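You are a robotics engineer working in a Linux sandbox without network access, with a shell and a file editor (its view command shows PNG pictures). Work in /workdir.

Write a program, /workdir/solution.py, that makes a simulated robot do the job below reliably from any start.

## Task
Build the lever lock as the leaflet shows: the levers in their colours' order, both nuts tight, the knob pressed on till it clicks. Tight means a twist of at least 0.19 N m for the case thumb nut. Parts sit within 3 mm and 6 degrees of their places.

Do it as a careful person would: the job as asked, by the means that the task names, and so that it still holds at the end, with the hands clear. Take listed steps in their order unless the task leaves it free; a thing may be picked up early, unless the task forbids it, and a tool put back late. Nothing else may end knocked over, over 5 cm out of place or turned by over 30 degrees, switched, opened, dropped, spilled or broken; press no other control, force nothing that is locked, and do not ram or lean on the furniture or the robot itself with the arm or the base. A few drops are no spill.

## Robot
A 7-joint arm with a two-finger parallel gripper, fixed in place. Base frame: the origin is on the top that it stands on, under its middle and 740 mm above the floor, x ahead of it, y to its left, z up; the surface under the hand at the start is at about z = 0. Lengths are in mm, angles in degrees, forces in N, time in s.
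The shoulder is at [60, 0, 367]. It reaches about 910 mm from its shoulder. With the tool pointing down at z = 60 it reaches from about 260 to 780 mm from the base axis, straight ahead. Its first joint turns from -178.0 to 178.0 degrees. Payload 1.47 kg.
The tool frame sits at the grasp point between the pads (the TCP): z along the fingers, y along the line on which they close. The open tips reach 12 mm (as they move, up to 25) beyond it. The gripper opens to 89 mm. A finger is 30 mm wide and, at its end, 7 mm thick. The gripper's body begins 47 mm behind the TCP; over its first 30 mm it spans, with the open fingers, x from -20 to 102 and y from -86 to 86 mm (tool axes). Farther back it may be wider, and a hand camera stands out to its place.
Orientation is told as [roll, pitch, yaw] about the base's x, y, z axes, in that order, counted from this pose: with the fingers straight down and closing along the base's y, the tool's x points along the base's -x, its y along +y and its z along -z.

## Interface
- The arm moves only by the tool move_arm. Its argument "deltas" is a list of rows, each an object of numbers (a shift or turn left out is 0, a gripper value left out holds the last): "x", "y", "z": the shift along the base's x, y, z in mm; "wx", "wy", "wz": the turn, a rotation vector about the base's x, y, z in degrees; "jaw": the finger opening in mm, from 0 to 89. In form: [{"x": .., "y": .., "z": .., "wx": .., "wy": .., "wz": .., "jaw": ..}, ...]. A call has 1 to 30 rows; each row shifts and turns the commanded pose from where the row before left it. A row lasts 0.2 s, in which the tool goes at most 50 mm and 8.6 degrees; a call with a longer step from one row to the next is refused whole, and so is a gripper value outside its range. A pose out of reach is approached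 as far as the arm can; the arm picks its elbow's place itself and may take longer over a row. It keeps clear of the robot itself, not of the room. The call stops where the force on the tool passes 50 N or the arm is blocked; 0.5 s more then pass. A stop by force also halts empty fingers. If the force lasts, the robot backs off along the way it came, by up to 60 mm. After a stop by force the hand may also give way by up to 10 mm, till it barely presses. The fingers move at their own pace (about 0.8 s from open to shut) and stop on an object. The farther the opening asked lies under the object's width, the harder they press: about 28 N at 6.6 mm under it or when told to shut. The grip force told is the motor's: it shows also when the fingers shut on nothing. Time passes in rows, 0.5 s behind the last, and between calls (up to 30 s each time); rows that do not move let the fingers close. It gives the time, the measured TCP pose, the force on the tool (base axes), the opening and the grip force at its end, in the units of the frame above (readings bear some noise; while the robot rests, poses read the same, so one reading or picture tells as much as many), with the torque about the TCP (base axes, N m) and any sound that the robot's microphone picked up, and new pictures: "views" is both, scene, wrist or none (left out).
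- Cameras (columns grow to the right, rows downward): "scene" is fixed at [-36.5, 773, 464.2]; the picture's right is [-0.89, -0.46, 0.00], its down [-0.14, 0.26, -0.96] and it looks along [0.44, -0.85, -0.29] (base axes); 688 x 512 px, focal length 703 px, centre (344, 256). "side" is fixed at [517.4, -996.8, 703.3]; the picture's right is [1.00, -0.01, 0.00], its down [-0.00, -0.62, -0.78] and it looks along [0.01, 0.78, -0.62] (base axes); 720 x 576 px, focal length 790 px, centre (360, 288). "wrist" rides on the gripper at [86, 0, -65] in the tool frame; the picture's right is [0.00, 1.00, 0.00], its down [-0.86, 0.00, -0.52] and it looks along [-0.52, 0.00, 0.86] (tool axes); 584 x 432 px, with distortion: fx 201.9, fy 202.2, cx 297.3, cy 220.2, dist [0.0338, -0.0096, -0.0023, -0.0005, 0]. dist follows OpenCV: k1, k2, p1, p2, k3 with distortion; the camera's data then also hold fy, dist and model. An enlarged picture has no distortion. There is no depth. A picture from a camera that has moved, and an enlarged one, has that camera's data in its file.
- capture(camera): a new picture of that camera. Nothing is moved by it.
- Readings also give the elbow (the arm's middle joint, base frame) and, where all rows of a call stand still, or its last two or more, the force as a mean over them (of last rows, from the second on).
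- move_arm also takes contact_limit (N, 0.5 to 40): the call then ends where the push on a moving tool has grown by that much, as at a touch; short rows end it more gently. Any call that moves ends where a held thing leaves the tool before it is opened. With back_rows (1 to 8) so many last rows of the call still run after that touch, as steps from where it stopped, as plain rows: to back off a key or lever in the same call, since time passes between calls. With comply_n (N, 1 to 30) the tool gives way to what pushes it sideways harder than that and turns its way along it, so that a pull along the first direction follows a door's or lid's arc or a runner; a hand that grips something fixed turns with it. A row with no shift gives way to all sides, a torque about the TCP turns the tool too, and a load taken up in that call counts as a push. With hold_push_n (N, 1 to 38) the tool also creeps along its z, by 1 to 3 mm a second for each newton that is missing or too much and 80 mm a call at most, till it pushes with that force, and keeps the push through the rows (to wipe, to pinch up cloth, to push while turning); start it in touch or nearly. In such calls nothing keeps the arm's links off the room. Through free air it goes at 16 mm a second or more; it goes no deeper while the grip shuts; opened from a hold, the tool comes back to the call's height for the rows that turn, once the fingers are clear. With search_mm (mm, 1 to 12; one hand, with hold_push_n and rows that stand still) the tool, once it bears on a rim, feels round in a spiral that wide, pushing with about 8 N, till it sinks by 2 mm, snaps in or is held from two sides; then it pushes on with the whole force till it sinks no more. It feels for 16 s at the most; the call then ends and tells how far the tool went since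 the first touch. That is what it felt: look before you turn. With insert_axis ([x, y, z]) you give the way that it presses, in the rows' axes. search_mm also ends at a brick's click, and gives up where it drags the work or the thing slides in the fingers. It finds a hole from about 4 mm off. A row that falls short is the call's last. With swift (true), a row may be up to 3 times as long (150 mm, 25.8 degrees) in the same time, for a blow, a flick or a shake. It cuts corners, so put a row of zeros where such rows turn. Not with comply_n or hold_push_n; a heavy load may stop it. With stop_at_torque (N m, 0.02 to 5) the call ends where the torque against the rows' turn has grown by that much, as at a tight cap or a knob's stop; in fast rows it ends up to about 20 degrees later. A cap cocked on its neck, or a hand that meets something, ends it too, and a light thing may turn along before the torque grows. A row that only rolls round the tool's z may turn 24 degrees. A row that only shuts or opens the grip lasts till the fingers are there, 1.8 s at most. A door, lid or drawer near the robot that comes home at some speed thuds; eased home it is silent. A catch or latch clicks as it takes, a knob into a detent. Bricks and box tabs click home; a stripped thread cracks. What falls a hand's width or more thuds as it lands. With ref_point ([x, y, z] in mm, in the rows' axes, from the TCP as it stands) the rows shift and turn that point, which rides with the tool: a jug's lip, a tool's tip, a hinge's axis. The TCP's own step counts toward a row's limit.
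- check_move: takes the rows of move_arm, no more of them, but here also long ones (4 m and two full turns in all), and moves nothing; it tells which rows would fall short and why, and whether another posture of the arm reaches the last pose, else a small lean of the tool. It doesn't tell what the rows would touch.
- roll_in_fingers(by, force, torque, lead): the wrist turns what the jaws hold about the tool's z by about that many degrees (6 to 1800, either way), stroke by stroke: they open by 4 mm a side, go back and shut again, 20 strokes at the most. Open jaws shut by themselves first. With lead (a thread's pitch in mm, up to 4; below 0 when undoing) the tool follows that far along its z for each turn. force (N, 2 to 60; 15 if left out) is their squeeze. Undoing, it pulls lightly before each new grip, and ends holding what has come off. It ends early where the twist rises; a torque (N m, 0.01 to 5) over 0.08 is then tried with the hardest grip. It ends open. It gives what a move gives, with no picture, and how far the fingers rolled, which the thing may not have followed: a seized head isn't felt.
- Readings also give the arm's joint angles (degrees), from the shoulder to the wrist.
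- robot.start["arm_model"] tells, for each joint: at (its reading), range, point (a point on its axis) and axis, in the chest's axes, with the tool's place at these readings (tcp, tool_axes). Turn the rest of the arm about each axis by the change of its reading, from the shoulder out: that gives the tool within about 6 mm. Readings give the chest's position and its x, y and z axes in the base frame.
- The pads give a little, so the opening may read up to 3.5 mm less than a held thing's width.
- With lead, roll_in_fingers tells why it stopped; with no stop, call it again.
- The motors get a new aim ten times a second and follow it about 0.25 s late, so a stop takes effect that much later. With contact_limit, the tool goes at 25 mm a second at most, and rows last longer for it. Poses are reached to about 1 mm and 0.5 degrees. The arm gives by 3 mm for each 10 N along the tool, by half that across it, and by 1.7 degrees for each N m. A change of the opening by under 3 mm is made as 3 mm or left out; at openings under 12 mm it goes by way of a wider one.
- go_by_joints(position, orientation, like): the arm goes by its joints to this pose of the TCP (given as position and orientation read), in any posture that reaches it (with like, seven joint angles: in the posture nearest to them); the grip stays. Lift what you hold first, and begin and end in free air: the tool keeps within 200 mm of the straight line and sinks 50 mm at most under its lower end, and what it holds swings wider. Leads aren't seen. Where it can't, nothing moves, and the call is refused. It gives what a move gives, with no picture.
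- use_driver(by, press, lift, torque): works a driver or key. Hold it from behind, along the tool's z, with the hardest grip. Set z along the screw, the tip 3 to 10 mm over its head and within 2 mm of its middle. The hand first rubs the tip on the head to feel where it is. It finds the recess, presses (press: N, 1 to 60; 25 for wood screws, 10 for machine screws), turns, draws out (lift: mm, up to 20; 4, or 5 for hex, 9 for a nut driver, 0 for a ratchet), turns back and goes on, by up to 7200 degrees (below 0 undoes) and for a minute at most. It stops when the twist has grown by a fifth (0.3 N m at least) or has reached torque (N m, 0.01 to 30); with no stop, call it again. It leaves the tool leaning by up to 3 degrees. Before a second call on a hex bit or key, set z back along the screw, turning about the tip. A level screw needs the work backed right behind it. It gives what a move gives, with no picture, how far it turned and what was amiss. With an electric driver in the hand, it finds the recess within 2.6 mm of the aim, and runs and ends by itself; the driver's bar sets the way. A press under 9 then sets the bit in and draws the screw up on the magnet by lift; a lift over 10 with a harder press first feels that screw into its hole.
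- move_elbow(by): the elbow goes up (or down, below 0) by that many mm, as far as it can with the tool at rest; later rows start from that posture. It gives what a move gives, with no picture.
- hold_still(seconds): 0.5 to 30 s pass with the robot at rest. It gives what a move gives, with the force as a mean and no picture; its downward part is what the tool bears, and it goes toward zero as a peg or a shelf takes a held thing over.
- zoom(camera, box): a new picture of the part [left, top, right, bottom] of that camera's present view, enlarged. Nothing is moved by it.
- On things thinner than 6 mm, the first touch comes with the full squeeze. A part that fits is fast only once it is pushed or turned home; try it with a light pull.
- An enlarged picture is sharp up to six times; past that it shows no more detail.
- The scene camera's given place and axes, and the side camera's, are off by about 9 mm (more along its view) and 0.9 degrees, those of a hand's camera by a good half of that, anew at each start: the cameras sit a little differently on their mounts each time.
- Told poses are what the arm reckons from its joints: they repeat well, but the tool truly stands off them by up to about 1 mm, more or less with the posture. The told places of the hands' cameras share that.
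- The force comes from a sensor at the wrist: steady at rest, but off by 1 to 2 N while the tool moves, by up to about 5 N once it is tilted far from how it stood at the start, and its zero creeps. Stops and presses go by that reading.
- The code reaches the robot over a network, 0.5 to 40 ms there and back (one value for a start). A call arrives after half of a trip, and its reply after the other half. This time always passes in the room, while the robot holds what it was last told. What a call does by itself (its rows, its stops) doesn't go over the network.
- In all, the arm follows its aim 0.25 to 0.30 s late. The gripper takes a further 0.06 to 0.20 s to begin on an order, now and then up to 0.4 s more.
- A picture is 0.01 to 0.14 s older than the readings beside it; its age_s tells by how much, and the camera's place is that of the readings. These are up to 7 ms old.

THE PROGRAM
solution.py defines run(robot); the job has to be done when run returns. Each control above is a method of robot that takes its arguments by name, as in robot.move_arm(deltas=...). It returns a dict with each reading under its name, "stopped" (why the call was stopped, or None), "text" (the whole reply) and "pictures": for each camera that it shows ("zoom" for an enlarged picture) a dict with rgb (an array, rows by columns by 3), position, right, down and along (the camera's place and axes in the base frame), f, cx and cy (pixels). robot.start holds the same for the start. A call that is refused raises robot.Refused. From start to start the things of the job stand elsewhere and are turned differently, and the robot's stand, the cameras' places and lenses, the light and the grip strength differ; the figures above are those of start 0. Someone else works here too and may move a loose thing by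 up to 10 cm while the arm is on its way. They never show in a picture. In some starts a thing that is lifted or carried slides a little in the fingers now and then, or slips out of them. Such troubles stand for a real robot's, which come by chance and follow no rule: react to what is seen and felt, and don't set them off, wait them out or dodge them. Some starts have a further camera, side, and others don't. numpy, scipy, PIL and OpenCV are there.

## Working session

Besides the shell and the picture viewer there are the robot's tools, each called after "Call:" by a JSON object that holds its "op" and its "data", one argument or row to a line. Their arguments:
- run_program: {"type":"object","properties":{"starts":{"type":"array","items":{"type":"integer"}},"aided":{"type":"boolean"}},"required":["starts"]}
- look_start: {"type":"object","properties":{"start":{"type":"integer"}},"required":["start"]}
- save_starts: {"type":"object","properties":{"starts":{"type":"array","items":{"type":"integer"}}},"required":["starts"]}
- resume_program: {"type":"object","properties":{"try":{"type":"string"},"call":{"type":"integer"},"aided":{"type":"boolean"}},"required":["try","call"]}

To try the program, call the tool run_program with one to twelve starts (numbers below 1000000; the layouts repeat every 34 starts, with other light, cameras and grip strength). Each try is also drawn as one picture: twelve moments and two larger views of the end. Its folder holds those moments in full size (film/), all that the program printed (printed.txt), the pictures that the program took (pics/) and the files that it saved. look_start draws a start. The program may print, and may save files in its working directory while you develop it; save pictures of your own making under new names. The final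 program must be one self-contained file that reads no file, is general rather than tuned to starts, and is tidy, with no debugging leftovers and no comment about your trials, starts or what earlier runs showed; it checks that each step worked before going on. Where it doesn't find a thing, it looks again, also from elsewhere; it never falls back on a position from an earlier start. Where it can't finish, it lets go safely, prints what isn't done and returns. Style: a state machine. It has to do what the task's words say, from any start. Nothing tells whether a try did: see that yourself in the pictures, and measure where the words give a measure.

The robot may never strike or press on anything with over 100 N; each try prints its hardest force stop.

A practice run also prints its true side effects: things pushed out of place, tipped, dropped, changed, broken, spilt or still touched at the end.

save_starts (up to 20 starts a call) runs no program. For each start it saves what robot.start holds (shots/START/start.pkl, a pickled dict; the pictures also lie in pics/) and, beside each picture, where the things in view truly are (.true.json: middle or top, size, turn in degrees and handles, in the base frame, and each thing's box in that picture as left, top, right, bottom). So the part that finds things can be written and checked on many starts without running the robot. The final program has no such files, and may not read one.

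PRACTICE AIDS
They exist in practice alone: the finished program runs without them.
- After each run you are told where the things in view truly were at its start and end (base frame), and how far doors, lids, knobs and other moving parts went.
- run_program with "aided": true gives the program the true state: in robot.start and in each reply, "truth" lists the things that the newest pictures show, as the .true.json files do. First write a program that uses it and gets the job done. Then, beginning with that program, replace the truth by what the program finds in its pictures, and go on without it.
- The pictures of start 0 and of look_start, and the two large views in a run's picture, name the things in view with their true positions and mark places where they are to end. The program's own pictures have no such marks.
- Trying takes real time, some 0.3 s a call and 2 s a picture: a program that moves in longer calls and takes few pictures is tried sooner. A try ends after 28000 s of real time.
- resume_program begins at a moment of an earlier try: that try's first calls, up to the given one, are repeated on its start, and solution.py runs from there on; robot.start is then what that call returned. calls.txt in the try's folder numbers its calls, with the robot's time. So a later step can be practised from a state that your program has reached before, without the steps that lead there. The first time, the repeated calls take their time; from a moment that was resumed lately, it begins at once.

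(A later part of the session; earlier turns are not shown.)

```bash
cd /workdir; grep -A75 "== insert first nut" runs/042_start118/log.txt | grep -E "F[0-9]+ fit|kit moved|contact=2.5|==" | cut -c1-150 | head -24;  grep -A95 "== insert second nut" runs/042_start118/log.txt | grep -E "F[0-9]+ fit|kit moved|contact=2.5|==" | cut -c1-150 | head -26; grep -A75 "== insert latch" runs/042_start125/log.txt | grep -E "F[0-9]+ fit|kit moved|contact=2.5|==" | cut -c1-150 | head -24
```

```text
== insert first nut call 501 real 791 mem 361
  F65 fit_in_hand first nut score 0.69 seen 72 moved [-0.6 0.2 -0.2 0.0 0.5 0.0] at [53.2 5.5 91.9] tilt 0.3
  F66 fit_in_hand first nut score 0.71 seen 72 moved [-0.1 0.0 0.0 -0.0 -0.0 0.0] at [52.3 5.7 90.3] tilt 0.4
  kit moved [0.26 0.1 -0.14] 
    #508 t682 move_a n14 d[-0.1 -0.0 -19.0] contact=2.5 -> [52.7 5.5 102.0] F[0.1 0.3 -0.1] M[-0.04 0.01 0.01] w24.0 j[-58 33 41 124 -38 36 -124] stop
  F67 fit_in_hand first nut score 0.70 seen 77 moved [-0.1 0.2 0.2 -0.1 -0.0 0.0] at [51.8 5.0 90.2] tilt 0.5
  kit moved [0.16 0.47 0.02] 
    #516 t690 move_a n14 d[-0.1 -0.0 -18.8] contact=2.5 -> [52.2 5.7 101.3] F[0.0 0.3 -0.4] M[-0.02 0.06 0.01] w24.0 j[-59 34 41 124 -38 36 -124] stop
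  F68 fit_in_hand first nut score 0.69 seen 76 moved [-0.2 0.2 0.1 -0.1 -0.1 0.0] at [51.8 4.4 90.4] tilt 0.3
  kit moved [0.27 0.19 0.01] 
    #524 t697 move_a n14 d[0.1 0.0 -18.9] contact=2.5 -> [52.8 4.3 101.9] F[0.6 0.5 0.1] M[-0.07 0.04 0.01] w24.0 j[-59 34 41 124 -38 36 -124] stopped
  F69 fit_in_hand first nut score 0.71 seen 72 moved [-0.2 0.0 -0.1 -0.0 0.1 0.0] at [51.7 5.3 90.1] tilt 0.4
  kit moved [0.15 0.36 0.01] 
    #532 t704 move_a n14 d[0.2 -0.0 -18.8] contact=2.5 -> [51.8 5.3 101.1] F[0.4 0.7 -0.3] M[-0.07 0.07 0.02] w24.0 j[-58 33 41 124 -38 35 -124] stopp
  F70 fit_in_hand first nut score 0.70 seen 72 moved [-0.2 -0.0 -0.0 -0.1 0.1 0.0] at [52.2 5.6 90.1] tilt 0.2
  kit moved [0.23 0.16 -0.1] 
    #538 t710 move_a n14 d[0.0 0.1 -18.8] contact=2.5 -> [51.5 5.2 100.7] F[-1.0 1.3 -0.5] M[-0.07 0.11 0.01] w24.0 j[-58 33 41 124 -38 36 -124] stopp
  F71 fit_in_hand first nut score 0.70 seen 72 moved [-0.2 -0.1 0.0 -0.2 0.0 0.0] at [51.6 5.4 90.5] tilt 0.0
  kit moved [0.25 0.18 0.04] 
    #545 t716 move_a n14 d[0.0 0.0 -18.7] contact=2.5 -> [51.1 4.9 98.9] F[0.7 0.4 -0.3] M[-0.02 0.06 0.02] w24.0 j[-58 33 40 124 -38 35 -124] stopped
== start_thread first nut call 545 real 855 mem 361
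== regrip first nut call 546 real 877 mem 361
== insert second nut call 644 real 1139 mem 361
  F75 fit_in_hand second nut score 0.69 seen 84 moved [-0.6 0.4 -0.2 0.1 0.5 0.0] at [-57.4 -30.2 91.5] tilt 0.5
  F76 fit_in_hand second nut score 0.69 seen 84 moved [-0.2 -0.1 -0.1 0.0 0.0 0.0] at [-58.2 -30.1 90.3] tilt 0.1
  kit moved [0.59 -0.06 -0.06] 
    #653 t880 move_a n14 d[0.1 -0.1 -18.2] contact=2.5 -> [-58.2 -29.9 101.8] F[0.5 0.4 -0.7] M[-0.02 0.07 0.02] w24.8 j[-34 11 19 150 -11 19 -141] st
  F77 fit_in_hand second nut score 0.69 seen 84 moved [-0.0 -0.1 0.1 0.0 -0.0 -0.0] at [-58.6 -29.8 90.7] tilt 0.1
  kit moved [0.77 -0.07 0.01] 
    #659 t886 move_a n14 d[0.0 -0.0 -18.3] contact=2.5 -> [-58.4 -29.8 101.7] F[0.3 0.1 -0.3] M[0.0 0.08 0.01] w24.8 j[-34 11 19 150 -11 19 -140] stop
  F78 fit_in_hand second nut score 0.69 seen 79 moved [-0.1 0.1 -0.0 -0.0 -0.0 0.0] at [-57.5 -29.6 90.4] tilt 0.4
  kit moved [0.77 0.16 -0.06] 
    #666 t892 move_a n14 d[-0.0 -0.0 -18.2] contact=2.5 -> [-58.0 -30.3 101.8] F[0.2 0.6 -0.6] M[-0.05 0.06 0.01] w24.8 j[-34 11 19 150 -11 19 -141] s
  F79 fit_in_hand second nut score 0.68 seen 84 moved [-0.1 -0.0 0.1 -0.0 0.0 0.0] at [-57.4 -30.1 90.8] tilt 0.1
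  kit moved [0.65 0.19 -0.04] 
    #674 t900 move_a n14 d[-0.0 0.1 -18.3] contact=2.5 -> [-58.0 -30.5 101.7] F[0.8 0.4 -0.6] M[0.02 0.14 0.02] w24.8 j[-34 11 19 150 -11 19 -141] sto
  F80 fit_in_hand second nut score 0.70 seen 84 moved [-0.1 -0.1 0.0 0.0 -0.0 0.0] at [-58.0 -29.8 91.2] tilt 0.6
  kit moved [0.64 -0.05 -0.04] 
    #680 t905 move_a n14 d[0.0 -0.0 -18.2] contact=2.5 -> [-58.7 -29.5 101.8] F[0.0 0.1 -0.8] M[-0.02 0.07 0.02] w24.8 j[-34 11 19 150 -11 19 -140] st
  F81 fit_in_hand second nut score 0.70 seen 84 moved [-0.1 -0.1 -0.0 0.0 0.0 0.0] at [-57.9 -29.7 90.6] tilt 0.2
  kit moved [0.76 -0.06 -0.0] 
    #687 t912 move_a n14 d[-0.0 0.0 -18.2] contact=2.5 -> [-58.2 -29.7 101.9] F[0.2 0.2 -0.9] M[0.02 0.05 0.01] w24.8 j[-34 11 19 150 -11 19 -140] sto
  F82 fit_in_hand second nut score 0.69 seen 85 moved [-0.1 -0.1 0.0 -0.0 0.2 0.0] at [-57.1 -29.6 90.4] tilt 0.4
  kit moved [0.65 0.03 0.03] 
    #695 t919 move_a n13 d[-0.1 -0.4 -17.6] contact=2.5 -> [-59.1 -30.0 99.2] F[0.0 0.3 -0.3] M[0.0 0.07 0.02] w24.8 j[-34 12 18 150 -12 18 -139] stop
== start_thread second nut call 695 real 1203 mem 361
== regrip second nut call 696 real 1219 mem 361
== screw second nut call 701 real 1226 mem 361
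== insert latch bolt call 381 real 567 mem 366
  F45 fit_in_hand latch bolt score 0.65 seen 132 moved [0.3 -0.0 -0.0 0.3 -0.2 -0.2] at [33.2 33.9 82.1] tilt 0.4
  F46 fit_in_hand latch bolt score 0.65 seen 132 moved [0.2 -0.1 0.0 0.1 0.1 -0.1] at [33.3 34.1 79.0] tilt 0.6
  kit moved [-0.68 0.59 -0.11] 
    #389 t520 move_a n26 d[-0.0 -0.0 -36.6] contact=2.5 -> [39.1 34.4 87.4] F[0.2 -0.2 -1.7] M[0.02 0.02 0.01] w10.0 j[-67 37 36 117 -29 46 33] stoppe
  F47 fit_in_hand latch bolt score 0.68 seen 132 moved [0.1 -0.2 -0.1 -0.1 0.1 0.2] at [32.5 34.0 79.1] tilt 0.3
  kit moved [-0.61 0.68 -0.07] 
    #397 t530 move_a n26 d[0.1 -0.0 -36.6] contact=2.5 -> [37.9 35.6 70.9] F[-0.3 -0.4 -1.8] M[0.07 -0.03 -0.01] w10.0 j[-66 39 34 117 -30 44 33] stop
  F48 fit_in_hand latch bolt score 0.65 seen 132 moved [0.1 -0.1 -0.1 0.1 0.1 -0.0] at [33.2 34.1 78.8] tilt 0.3
  kit moved [-0.57 0.68 -0.1] 
    #405 t538 move_a n26 d[-0.1 0.1 -36.6] contact=2.5 -> [37.7 34.8 87.0] F[0.4 0.0 -1.8] M[0.06 0.01 0.01] w10.0 j[-66 37 35 117 -27 46 32] stopped 
  F49 fit_in_hand latch bolt score 0.69 seen 132 moved [0.1 0.0 0.0 -0.4 0.2 0.2] at [33.1 34.1 79.2] tilt 0.8
  kit moved [-0.63 0.62 -0.12] 
    #413 t546 move_a n26 d[-0.1 -0.1 -36.8] contact=2.5 -> [38.5 34.5 86.9] F[0.1 -0.2 -1.8] M[0.04 0.01 -0.01] w10.0 j[-66 36 35 117 -27 45 31] stopp
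  F50 fit_in_hand latch bolt score 0.69 seen 132 moved [0.2 -0.1 -0.0 -0.2 0.3 0.1] at [33.6 33.9 78.9] tilt 0.4
  kit moved [-0.46 0.56 -0.09] 
    #419 t554 move_a n26 d[0.0 0.0 -36.7] contact=2.5 -> [39.1 35.3 72.1] F[-0.1 -0.1 -1.5] M[0.05 0.02 -0.01] w10.0 j[-65 38 33 117 -27 44 31] stoppe
  F51 fit_in_hand latch bolt score 0.69 seen 132 moved [0.1 -0.1 -0.1 -0.4 0.2 0.3] at [33.3 34.1 79.1] tilt 0.2
  kit moved [-0.54 0.58 -0.04] 
    #425 t564 move_a n26 d[0.0 0.0 -36.6] contact=2.5 -> [37.9 34.9 61.1] F[0.2 -0.3 -0.2] M[0.09 0.03 -0.01] w10.0 j[-63 39 31 117 -28 42 32] 
== release latch bolt call 425 real 642 mem 366
```

```bash
cd /workdir && cat dev/t_drop.py dev/build.py; dev/S 037
```

```text
# ---- development tail (after t_log.py): drops parts once on purpose, skips those that cannot be finished
import zlib
FAILURES=90;TRIES=7;SKIPS=[0];DROPPED=set();ARMED=[0];RNG=[];DROP=globals().get('DROP','');TRUE={}
_carry,_order,_next=Job.carry,Arm.order,Job.next_part
def carry(s):
    if not RNG: RNG.append(np.random.default_rng(zlib.crc32(s.kit.tobytes())))
    if s.part.name not in DROPPED and (not DROP or any(w in s.part.name for w in DROP.split(','))): DROPPED.add(s.part.name);ARMED[0]=1
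    return _carry(s)
def order(s,rows,**k):
    if ARMED[0] and len(rows)>4:
        ARMED[0]=0;n=RNG[0].integers(3,min(9,len(rows)-1)) if RNG[0].random()<.85 else RNG[0].integers(3,len(rows)-1)
        rows=[dict(r) for r in rows[:n+1]];rows[n-2]['jaw']=float(s.opening+9);log('  DROP',JOB[0].part.name,'row',n)
        _order(s,rows,**k);return _order(s,[{'jaw':0.}])
    return _order(s,rows,**k)
def next_part(s):
    o=_next(s)
    if o==s.finish and not all(p.done for p in s.parts) and s.failures<FAILURES:
        SKIPS[0]+=1
        if SKIPS[0]>1: return o
        log('!! SKIPPED',s.part.name);print('SKIPPED',s.part.name);s.part.done=True
        if s.part.kind is LEVER:
            for p in s.parts:
                if p.kind is LEVER and not p.done: p.seat=raised(p.seat,-3)
        return s.next_part
    return o
Job.carry,Arm.order,Job.next_part=carry,order,next_part
_zoom=Arm.zoom
def zoom(s,*a):
    class R:
        def zoom(_,**k):
            o=r.zoom(**k);j=JOB[0]
            if j.part and j.held is None and j.part.name in DROPPED:
                w=j.part.name.replace('first ','').replace('second ','').replace(' lever',' lock').replace('key','bit key').replace('knob','door knob')
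                for t in o.get('truth') or ():
                    if w in t['name']:
                        p=undo(j.kit,t['centre']);key=(t['name'],*np.round(p/3))
                        if key not in TRUE: TRUE[key]=1;log('  true',t['name'],r1(p,0),'tilt',t['tilt'])
            return o
    r=s.robot;s.robot=R()
    try: return _zoom(s,*a)
    finally: s.robot=r
Arm.zoom=zoom
def after(s,f): 
    s.failures+=1;return s.recover if s.failures<=FAILURES else s.report
Job.after=after
# build.py [VAR=value ...] [resume=RUNDIR:CALL] [tail.py ...]
import glob,sys,pickle
src=''.join(open(f).read() for f in sorted(glob.glob('/workdir/src/*.py')))
open('/workdir/dev/sol.py','w').write(src)
for f in sys.argv[1:]:
    if f.startswith('resume='):
        import re;R=[]
        for item in f[7:].split(','):
            d,c=item.split(':');d=glob.glob('/workdir/runs/%s*'%d)[0];S=pickle.load(open(d+'/states.pkl','rb'));c=max(S) if c=='last' else int(c)
            st=pickle.load(open(d+'/start.pkl' if glob.glob(d+'/start.pkl') else '/workdir/shots/%s/start.pkl'%re.search(r'start(\d+)',d)[1],'rb'));w=dict(st['pictures']['wrist']);w['rgb']=w['rgb'].shape
            t=[float(m[2]) for m in re.finditer(r'#(\d+) t(\d+)',open(d+'/log.txt').read()) if int(m[1])<=c][-1]
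            R.append((t,S[c],pickle.dumps(dict(arm_model=st['arm_model'],pictures=dict(wrist=w),**{'chest position':st['chest position']}))));print(d,c,t)
        src+='\nRESUME=%r\n'%R
    elif '=' in f: src+='\n%s=%r\n'%tuple(f.split('=',1))
    else: src+='\n\n'+open('/workdir/dev/'+f).read()
open('/workdir/solution.py','w').write(src)
compile(src,'solution.py','exec');print(len(src.splitlines()),'lines')
037_start50 real 2961 dead:ep!153 epii red:ep!225 epi yellow:ep!288 epi green:ep!353 epi blue:ep!416 epi white:ep!479 ep!510 Seepi follow:ep!652 epTepii curtai:ep!749 epTepii latch:ep!851 epi keep:ep!919 epi cover:eep!1003 ep!1037 epi first :ep!1099 epTep!1158 epTepit second:ep!1329 epit spindl:ep!1457 epi knob:ep!1519 epik key:ep!1595 eSSeeSeeeee!2014 Se!2078 
037_start53 real 4181 dead:ep!100 epi red:ep!164 SSeepi yellow:ep!432 epi green:ep!496 epi blue:ep!560 epi white:ep!624 SSSSSSSSSee!1561  follow:ep!1576 epTepi curtai:ep!1666 ee!1709 Se!1771 Se!1833 Se!1895 Se!1957 Se!2019 Se!2081 Se!2143 Se!2205 Se!2275 S!2330  latch:ep!2344 epii keep:ep!2415 epTepi cover:ep!2504 epiiiii first :ep!2595 epTepTepit second:ep!2793 epiiiiit spindl:ep!2962 eSSSepi knob:ep!3340 epTepik key:ep!3439 epi
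037_start55 real 2367 dead:ep!110 epi red:ep!172 epi yellow:ep!235 ep!266 Sep!335 Sepi green:eep!441 epi blue:ep!505 epi white:ep!569 epi follow:ep!633 epTepi curtai:ep!718 epTepi latch:ep!811 eepi keep:ep!882 epi cover:ep!946 epi first :ep!1008 epit second:ep!1151 epiitt spindl:ep!1330 epi knob:ep!1397 epTepik key:ep!1495 epie
037_start56 real 3153 dead:ep!105 epi red:ep!169 ep!205 SSSSSSSSep!928 Sep!1000 S!1061  yellow:ep!1076 epi green:ep!1139 epi blue:ep!1203 epi white:ep!1266 epi follow:ep!1331 epTepiii curtai:ep!1433 epTepi latch:ep!1519 epi keep:ep!1584 epTepi cover:ep!1668 epii first :ep!1740 epit second:ep!1881 epit spindl:ep!2025 epi knob:ep!2088 epik key:ep!2162 eSepiii
037_start57 real 10441 dead:ep!101 epTepi red:ep!187 epi yellow:ep!249 Sepi green:ep!378 ep!415 e!443 Se!504 Se!565 Se!627 Se!690 Se!751 Se!812 Se!874 Se!936 Se!998 S!1054  blue:ep!1071 epi white:ep!1135 ep!1170 PT!1174 PTeepTepi follow:ep!1275 epTepTepi curtai:ep!1385 epi latch:eSep!1559 epTeepiiiiiiiiiiiiiiiiiiiiii!1642 P!1796 P!1799 P!1802 P!1805 P!1808 P!1811 P!1814 P!1817 P!1820 P!1823 PTeep!1875 Se!1984 Se!2069 Se!2150 Se!2244 Sep!2332 S!2414  keep:ep!2428 eSeep!2652 Sep!2742 epieSeeeSe!3162  cover:SSSSeeSSep!3914 epieeS!4090  first :ep!4101 Sep!4201 Sep!4325 Sep!4431 Sep!4563 Sep!4672 Sep!4773 S!4777 S!4852 S!4856 S!4919 Sep!5010 Sep!5095 Sep!5199 Sep!5301 PTe!5343  second:ep!5358 SSS!5681 S!5757 Se!5827 S!5864 SeS!6057 S!6088 Se!6173 S!6210 See!6331 S!6337 SeSepTe!6576  spindl:eep!6617 Se!6687 Sep!6751 Se!6815 Sep!6898 Se!6963 Se!7024 Se!7101 Se!7162 Se!7231 Se!7299 S!7354  knob:ep!7366 PTeep!7414 SSSSSSSSSS!8215  key:SSSSSee!8751 Se!8812 Se!8873 Se!8934 Se!8996 Se!9057 S!9112 
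037_start60 real 6321 dead:ep!107 epTepi red:ep!196 epi yellow:ep!258 epi green:ep!323 epi blue:ep!387 epi white:ep!451 epi follow:ep!516 epi curtai:ep!581 epi latch:ep!644 epi keep:ep!709 e cover:ep!733 epi first :ep!795 epiit second:ep!936 Seep!1040 epTepTepiiiiiiiiiiiiiiiiiiiiii!1127 PTepiiiiiiiiiiiiiiiiiiiiii!1304 PTepiiiiiiiiiiiiiiiiiiiiii!1487 PTepiiiiiiiiiiiiiiiiiiiiii!1676 PTepiiiiiiiiiiiiiiiiiiiiii!1859 PTepiiiiiiiiiiiiiiiiiiiiii!2045 PTepiiiiiiiiiiiiiiiiiiiiii!2227 PT!2398  spindl:eSSSSSSeSSeSe!3428 S!3483  knob:ep!3497 Sep!3582 SepTepikekepikepikepikepikepikepikepik!4021  key:SSSSeeSSeep!4723 Se!4789 Se!4850 S!4905 
```

```bash
cd /workdir; ls; ls runs 2>/dev/null | tail -20; wc -l src/*.py solution.py
```

```text
dev
pics
runs
shots
solution.py
src
start0
037_start60
038_start56
039_start53
040_start50
041_start40
041_start42
041_start61
041_start62
041_start66
041_start67
041_start88
041_start92
042_start104
042_start113
042_start118
042_start121
042_start123
042_start124
042_start125
042_start128
   152 src/a_head.py
   277 src/b_solids.py
   222 src/c_models.py
   170 src/d_vision.py
   247 src/e_arm.py
    56 src/f_world.py
   313 src/g_find.py
   311 src/h_plan.py
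   208 src/i_work.py
   460 src/j_job.py
  2504 solution.py
  4920 total
```

```bash
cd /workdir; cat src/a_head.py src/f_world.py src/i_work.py
```

```text
"""Builds the lever lock.

The cameras are calibrated on the lock case, the parts are found by fitting solid models to the edges in
the pictures, and a state machine carries each part to its seat: look, plan, pick, check the hold, insert,
check the seat. Lengths are in mm, angles in degrees, poses are 4 x 4 matrices in the base frame.
"""
from collections import Counter, namedtuple
from dataclasses import dataclass
from functools import cached_property, lru_cache
from itertools import islice

import cv2
import numpy as np
from scipy.ndimage import maximum_filter1d
from scipy.optimize import least_squares, linear_sum_assignment
from scipy.spatial import ConvexHull, KDTree
from scipy.spatial.transform import Rotation

# ---------------------------------------------------------------------------------------------- geometry

EX, EY, EZ = np.eye(3)


def norm(v):
    return np.linalg.norm(v, axis=-1)


def unit(v):
    v = np.asarray(v, float)
    return v / np.maximum(norm(v), 1e-9)[..., None]


def rigid(rotation=np.eye(3), place=(0, 0, 0)):
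    pose = np.eye(4)
    pose[:3, :3], pose[:3, 3] = rotation, place
    return pose


def shift(x=0.0, y=0.0, z=0.0):
    return rigid(place=(x, y, z))


def raised(pose, height):
    return shift(z=height) @ pose


def turn(x=0.0, y=0.0, z=0.0):
    """The turn by a rotation vector."""
    return rigid(cv2.Rodrigues(np.radians([x, y, z]))[0])


def rotation_vector(pose):
    return np.degrees(Rotation.from_matrix(pose[:3, :3]).as_rotvec())


def inverse(pose):
    return rigid(pose[:3, :3].T, -pose[:3, :3].T @ pose[:3, 3])


def apply(pose, points):
    return np.asarray(points, float) @ pose[:3, :3].T + pose[:3, 3]


def undo(pose, points):
    return (np.asarray(points, float) - pose[:3, 3]) @ pose[:3, :3]


def nudged(pose, step, pivot=None):
    """The pose after a step (shift, rotation vector) about a pivot, by default its own origin."""
    pivot = pose[:3, 3] if pivot is None else pivot
    return shift(*(pivot + step[:3])) @ turn(*step[3:]) @ shift(*-pivot) @ pose


def step_between(a, b, point=(0, 0, 0)):
    """The shift of a body's point and the rotation vector that lead from pose a to pose b."""
    return np.r_[apply(b, point) - apply(a, point), rotation_vector(b @ inverse(a))]


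def angle_between(a, b):
    return np.degrees(np.arccos(np.clip(np.sum(unit(a) * unit(b), axis=-1), -1, 1)))


def aligning(a, b):
    """The least turn that takes direction a to direction b."""
    return turn(*unit(np.cross(a, b)) * angle_between(a, b))


def heading(v):
    return np.degrees(np.arctan2(v[1], v[0]))


def wrapped(angle):
    return (angle + 180) % 360 - 180


def lattice(*axes):
    return np.stack(np.meshgrid(*axes, indexing="ij"), -1).reshape(-1, len(axes))


def span(low, high, step):
    return np.linspace(low, high, int(np.ceil((high - low) / step - 1e-6)) + 1)


def arc(x, y, radius, start=0, end=360):
    angles = np.radians(span(start, end, 10 if end > start else -10))[:36]
    return list(zip(x + radius * np.cos(angles), y + radius * np.sin(angles)))


def rectangle(x0, x1, y0, y1, radius=0):
    if not radius:
        return [(x0, y0), (x1, y0), (x1, y1), (x0, y1)]
    corners = rectangle(x0 + radius, x1 - radius, y0 + radius, y1 - radius)
    return [p for (x, y), a in zip(corners, (180, 270, 0, 90)) for p in arc(x, y, radius, a, a + 90)]


class Boxes:
    """A set of oriented boxes, each given by a pose and its limits (x0, x1, y0, y1, z0, z1)."""

    def __init__(self, items):
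        self.items = list(items)
        limits = np.array([lim for _, lim in self.items], float).reshape(-1, 3, 2)
        self.half = np.abs(limits[..., 1] - limits[..., 0]) / 2
        self.poses = np.array([pose @ shift(*mid) for (pose, _), mid in zip(self.items, limits.mean(2))])

    def __add__(self, other):
        return Boxes(self.items + other.items)

    def local(self, points):
        return (points[None] - self.poses[:, None, :3, 3]) @ self.poses[:, :3, :3]

    def gaps(self, points):
        """Each box's distance from the nearest of the points; below zero where one lies inside."""
        if not len(points):
            return np.full(len(self.half), 99.0)
        out = np.abs(self.local(points)) - self.half[:, None]
        return (norm(np.maximum(out, 0)) + np.minimum(out.max(2), 0)).min(1)

    def hide(self, points, eye):
        near, far = slab(self.local(points), self.local(eye[None]), self.half[:, None])
        return (far > near).any(0)

    def fillings(self):
        """Points spread through each box."""
        return [apply(pose, lattice(*(span(-h, h, 15) for h in half))) for pose, half in zip(self.poses, self.half)]


def slab(start, end, half):
    """The share of the way from start to end at which it enters and leaves a box around the origin."""
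    way = end - start
    way = np.where(np.abs(way) < 1e-9, 1e-9, way)
    a, b = (-half - start) / way, (half - start) / way
    return np.maximum(np.minimum(a, b).max(-1), 0), np.minimum(np.maximum(a, b).min(-1), 1)


# --------------------------------------------------------------------------------------------- obstacles

ROOMS = np.array([-1, 0, 0.5, 1, 2, 3.5, 6, 10])     # the steps in which room to the side is told


def ground(kit, x, y, inset=0):
    """The height of the table, the mat or the leaflet at these places."""
    u, v = (row[0] * x + row[1] * y + row[3] for row in np.float32(inverse(kit)[:2]))
    mat = (u > MAT[0] + inset) & (u < MAT[1] - inset) & (v > MAT[2] + inset) & (v < MAT[3] - inset)
    leaflet = (v - LEAFLET_FOOT - 3 * inset) / np.float32(np.tan(np.radians(LEAFLET_LEAN)))
    return np.maximum(leaflet, np.float32(kit[2, 3]) + mat * np.float32(MAT_TOP))


class Terrain:
    """A height map of all that stands around a place."""

    def __init__(self, kit, bodies, centre, reach=250, cell=0.5):
        self.low, self.cell, self.size = np.float32(centre[:2]) - reach, cell, int(2 * reach / cell)
        x, y = np.ix_(*(low + (np.arange(self.size, dtype=np.float32) + 0.5) * cell for low in self.low))
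        heights = np.zeros((self.size, self.size), np.float32)
        for body in bodies:
            if norm(body.middle[:2] - centre[:2]) < 1.5 * reach + body.shape.radius:
                points = apply(body.pose, body.shape.fine_skin if cell < 1.5 else body.shape.skin)
                np.maximum.at(heights, self.cells(points), np.float32(points[:, 2]))
        heights = cv2.morphologyEx(heights, cv2.MORPH_CLOSE, np.ones((3, 3)))
        heights[(x < STAND_FRONT + 1) & (y > STAND_SIDES[0] - 3) & (y < STAND_SIDES[1] + 3)] = STAND_TOP + 1
        heights[np.hypot(x - SHOULDER[0], y) < 72] = 600
        if kit is not None:
            heights = np.maximum(heights, ground(kit, x, y))
        heights[[0, -1]] = heights[:, [0, -1]] = 0
        self.heights = heights

    @cached_property
    def widened(self):
        heights = np.int16(np.minimum(self.heights, 3000) * 10)
        discs = (cv2.getStructuringElement(cv2.MORPH_ELLIPSE, (2 * round(room / self.cell) + 1,) * 2)
                 for room in ROOMS[1:])
        maps = np.stack([cv2.dilate(heights, disc) for disc in discs], -1)
        maps[[0, -1]] = maps[:, [0, -1]] = 0
        return maps

    def cells(self, points):
        cells = np.clip(((points[..., :2] - self.low) / self.cell).astype(np.int32), 0, self.size - 1)
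        return cells[..., 0], cells[..., 1]

    def lifts(self, poses, points):
        """How far the points must rise at each pose to be clear, for each step of room to the side."""
        poses = np.float32(poses)
        placed = np.float32(points) @ poses[:, :3, :3].transpose(0, 2, 1) + poses[:, None, :3, 3]
        return (self.widened[self.cells(placed)] - np.int16(placed[..., 2:] * 10)).max(1) / 10

    def room(self, poses, points, above=0.3):
        """How much room to the side the points have at each pose; below zero where they would touch."""
        return ROOMS[(self.lifts(poses, points) <= -above).sum(1)]


# ---------------------------------------------------------------------------------- moving and looking about

HEADROOM = 58       # nothing that may have been moved unseen stands higher than this


class Failure(Exception):
    """A step did not work."""


def over(pose, terrain, points):
    """A pose raised till the points are well clear of all that is below."""
    return raised(pose, max(terrain.lifts([pose], points)[0, -1] + 10, 0))


def route(start, goal, terrain, points):
    """Poses that lead up from start, round the shoulder at a safe height, and down to the goal."""
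    a, b = polar(start), polar(goal)
    length = max(norm(goal[:3, 3] - start[:3, 3]), 2.4 * norm((b - a)[3:]))
    legs = int(np.clip(length / 70, 1, 8))
    steps = 1 + int(length / 12 / legs)
    way = np.linspace(a, b, legs * steps + 1)
    rise = terrain.lifts([from_polar(*at) for at in way], points)[:, -1] + 10
    safe = maximum_filter1d(np.where(rise > 0, way[:, 2] + rise, 0), 2 * steps + 1)[::steps]
    way = way[::steps]
    way[:, 2] = np.maximum(way[:, 2], np.minimum(np.maximum.accumulate(safe), np.maximum.accumulate(safe[::-1])[::-1]))
    return [from_polar(*at) for at in way] + [goal]


class Worker:
    """Travels and looks, clear of everything that is known to stand around."""

    def __init__(self, robot):
        self.arm = Arm(robot)
        self.kit = None
        self.parts = parts_list()
        self.part = None            # the part in work
        self.held = None            # its pose in the tool's frame while the fingers hold it
        self.held_width = 0.0
        self.wary = False           # whether something may stand or hang in the way unseen
        self.mirages = []           # the bodies that a close look has not borne out

    def bodies(self, without=None):
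        fixed = [] if self.kit is None else [Body(CASE, self.kit), Body(HOLDERS, self.kit)]
        return fixed + [part.body for part in self.parts if part is not without and part.pose is not None]

    def part_bodies(self):
        """The parts whose poses are known, the one in the fingers too."""
        if self.held is None:
            return self.bodies()[2:]
        return self.bodies(self.part)[2:] + [Body(self.part.kind.shape, self.arm.tool @ self.held)]

    def overall(self, without=None):
        terrain = Terrain(self.kit, self.bodies(without if self.held is None else self.part), 400 * EX, 900, 2.0)
        lowest = HEADROOM - 10 + self.wary * (30 if self.held is None else 2 * self.part.kind.shape.radius + 30)
        terrain.heights[1:-1, 1:-1] = np.maximum(terrain.heights[1:-1, 1:-1], lowest)
        return terrain

    def outline(self, opening=0, held=None):
        """Points on the hand and on what it holds, in the tool's frame."""
        points, held = hand_points(round(opening or self.arm.opening)), self.held if held is None else held
        return points if held is None else np.vstack([points, apply(held, self.part.kind.shape.skin)])

    def travel(self, goal, then=(), jaw=None):
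        """Goes to a pose in free air if the arm can, and can then go on through further poses."""
        arm, terrain = self.arm, self.overall()
        points = self.outline() if self.held is not None else mitten_points(round(max(arm.opening, jaw or 0)))
        if arm.flipped and self.held is None:
            spot = from_polar(heading(apply(self.kit, (-60, -200, 0)) - SHOULDER), HANDY, 240, 0)
            arm.move(*route(raised(arm.aim, max(240 - arm.aim[2, 3], 0)), spot, terrain, points))
            arm.go_by_joints(spot)
        path = route(arm.aim, goal, terrain, points)
        if self.held is None and not arm.chain.solve(path[1:] + list(then))[1].all():
            return False
        arm.raise_elbow(0.5)
        if not arm.can_follow(path + list(then)):
            arm.raise_elbow(0.03)
            if not arm.can_follow(path + list(then)):
                return False
        if not arm.move(*path, jaw=jaw, rest=2, stride=48 if self.held is None else 30):
            self.check_grip()
            self.wary = True
            raise Failure("the arm was stopped on its way")
        return True

    def rise(self):
        """Goes straight up till the hand is clear of everything."""
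        self.grope(over(self.arm.aim, self.overall(), self.outline(WIDE_OPEN)), 25, 5)

    def viewpoints(self, point, distance):
        """Tool poses that the arm can take to look at a point, and their lines of sight."""
        poses, sights = [], []
        for roll, lean, slant in lattice(range(-135, 136, 45), (-16, 0, 18, 36), np.radians((10, 26))):
            axes = from_polar(heading(point - SHOULDER), 0, 0, roll, 0, -lean)[:3, :3]
            sights.append(axes @ (-np.sin(slant), 0, np.cos(slant)))
            poses.append(rigid(axes, point - distance * sights[-1] - axes @ CAMERA[:3, 3]))
        poses, sights = np.array(poses), np.array(sights)
        joints, good = self.arm.chain.solve(poses)
        good &= (joints[:, 5] > 12) & (self.overall().room(poses, mitten_points(WIDE_OPEN), 10) >= 10)
        return poses[good], sights[good]

    def face(self, point, distances, preference):
        """Goes to the viewpoint that the preference, a cost of its polar pose and line of sight, likes best."""
        options, roll = [], polar(self.arm.aim)[3]
        for distance in distances:
            options += [(preference(polar(pose), sight) + abs(polar(pose)[3] - roll) / 20 + distance / 4, pose, sight)
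                        for pose, sight in zip(*self.viewpoints(point, distance))]
        for _, pose, sight in sorted(options, key=lambda option: option[0])[:6]:
            if self.travel(pose, jaw=WIDE_OPEN):
                return sight
        return None

    def overview(self, point, aside, tile):
        """Four views that together show the table around a point, from above it or a little aside."""
        def preference(at, sight):
            return angle_between(sight, -EZ) + (380 - at[2]) / 3

        if self.face(point + aside, (230 + tile, 190 + tile), preference) is None:
            return []
        across, along = unit(self.arm.tool[:3, 1] * (1, 1, 0)), unit(np.cross(self.arm.tool[:3, 1], EZ))
        return [self.arm.zoom(point + 1.35 * tile * a * across + tile * b * along, 1.1 * tile)
                for a, b in lattice((-1, 1), (-1, 1))]

    def overviews(self, spots, tile):
        stations = list(filter(None, [self.overview(point, aside, tile) for point, aside in spots]))
        if not stations:
            raise Failure("the table cannot be looked at")
        self.follow_case(stations)
        return stations

    def close_ups(self, body, count, margin):
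        """Close views of a body from several sides."""
        views, sights = [], []

        def preference(at, sight):
            apart = min([angle_between(sight, other) for other in sights] + [45])
            hidden = STAND.hide(body.hull, body.middle - 200 * sight).mean()
            return max(angle_between(sight, -EZ), 25) - 2 * apart + 100 * hidden

        for _ in range(count):
            sight = self.face(body.middle, (165, 200, 250), preference)
            if sight is not None:
                sights.append(sight)
                views.append(self.arm.zoom(body.hull, margin))
        return views

    def examine(self, part, credible):
        """Looks closely at the place where a part is thought to be; tells its pose, if it is there, and the views.

        In its seat a part's edges run close to those of others, so there none of them are claimed.
        """
        kind, body, others, near_seat = part.kind, part.body, self.bodies(part), part.near_seat(self.kit)
        views = self.close_ups(body, 2, 16)
        if not views:
            return None, views
        for view in () if near_seat else views:
            view.claim([Body(BARE_MAT, self.kit), *others])
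        place = undo(self.kit, body.middle)
        relief = Relief([[view] for view in views], place[:2] - 22, place[:2] + 22, self.kit)
        level = max(body.foot - self.kit[2, 3], 0)
        guesses = next(relief.search(kind.shape, kind.rests, (level,), 1, len(kind.rests)))
        fit = best_fit(kind, [part.pose] + guesses, views, others, self.kit, 0.2)
        if fit.score > (LIKELY if near_seat else credible):
            return kind.nearest(fit.pose, part.pose), views
        if fit.score < FAINT:
            self.mirages.append(body)
        return None, views

    def grope(self, goal, limit=3.0, stride=1.5):
        """A slow move that ends at a touch; tells whether it got to the goal."""
        arrived = self.arm.move(goal, stride=stride, swing=2, contact_limit=limit)
        self.check_grip()
        return arrived

    def check_grip(self):
        if self.held is not None and (abs(self.arm.opening - self.held_width) > 4 or not self.holding()):
            self.held_width = self.arm.opening
            raise Failure(f"the {self.part.name} slipped")

    def holding(self):
        return self.held is not None and self.arm.opening > 1.5

    def check_hold(self):
        """Finds how the part sits in the fingers by now; tells whether that could be seen."""
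        kind, tool = self.part.kind, self.arm.tool
        guess = Body(kind.shape, tool @ self.held)
        fit = fit_in_hand(guess, self.arm.zoom(guess.hull, 8), self.bodies(self.part), tool, kind.play)
        if fit.score > FAINT:
            self.held = inverse(tool) @ fit.pose
        else:
            self.wary = True
        return fit.score > FAINT

    def kit_near(self, point):
        """The kit's pose as it shows around a point from where the hand is now."""
        fit = fit_case(self.kit, [self.arm.zoom(point, 50)], self.part_bodies())
        return fit.pose if fit.score > FAINT else self.kit

    def follow_case(self, stations=None):
        """Looks whether the case has been pushed; the mat and what lies on it have then gone along."""
        stations = stations or [[self.arm.zoom(apply(self.kit, CASE.hull))]]
        kit = pushed_case(self.kit, stations, self.part_bodies())
        if kit is not None:
            for part in self.parts:
                if part.pose is not None and part.body.foot > self.kit[2, 3] + MAT_TOP / 2:
                    part.pose = kit @ inverse(self.kit) @ part.pose
            self.kit = self.arm.chain.kit = kit
```

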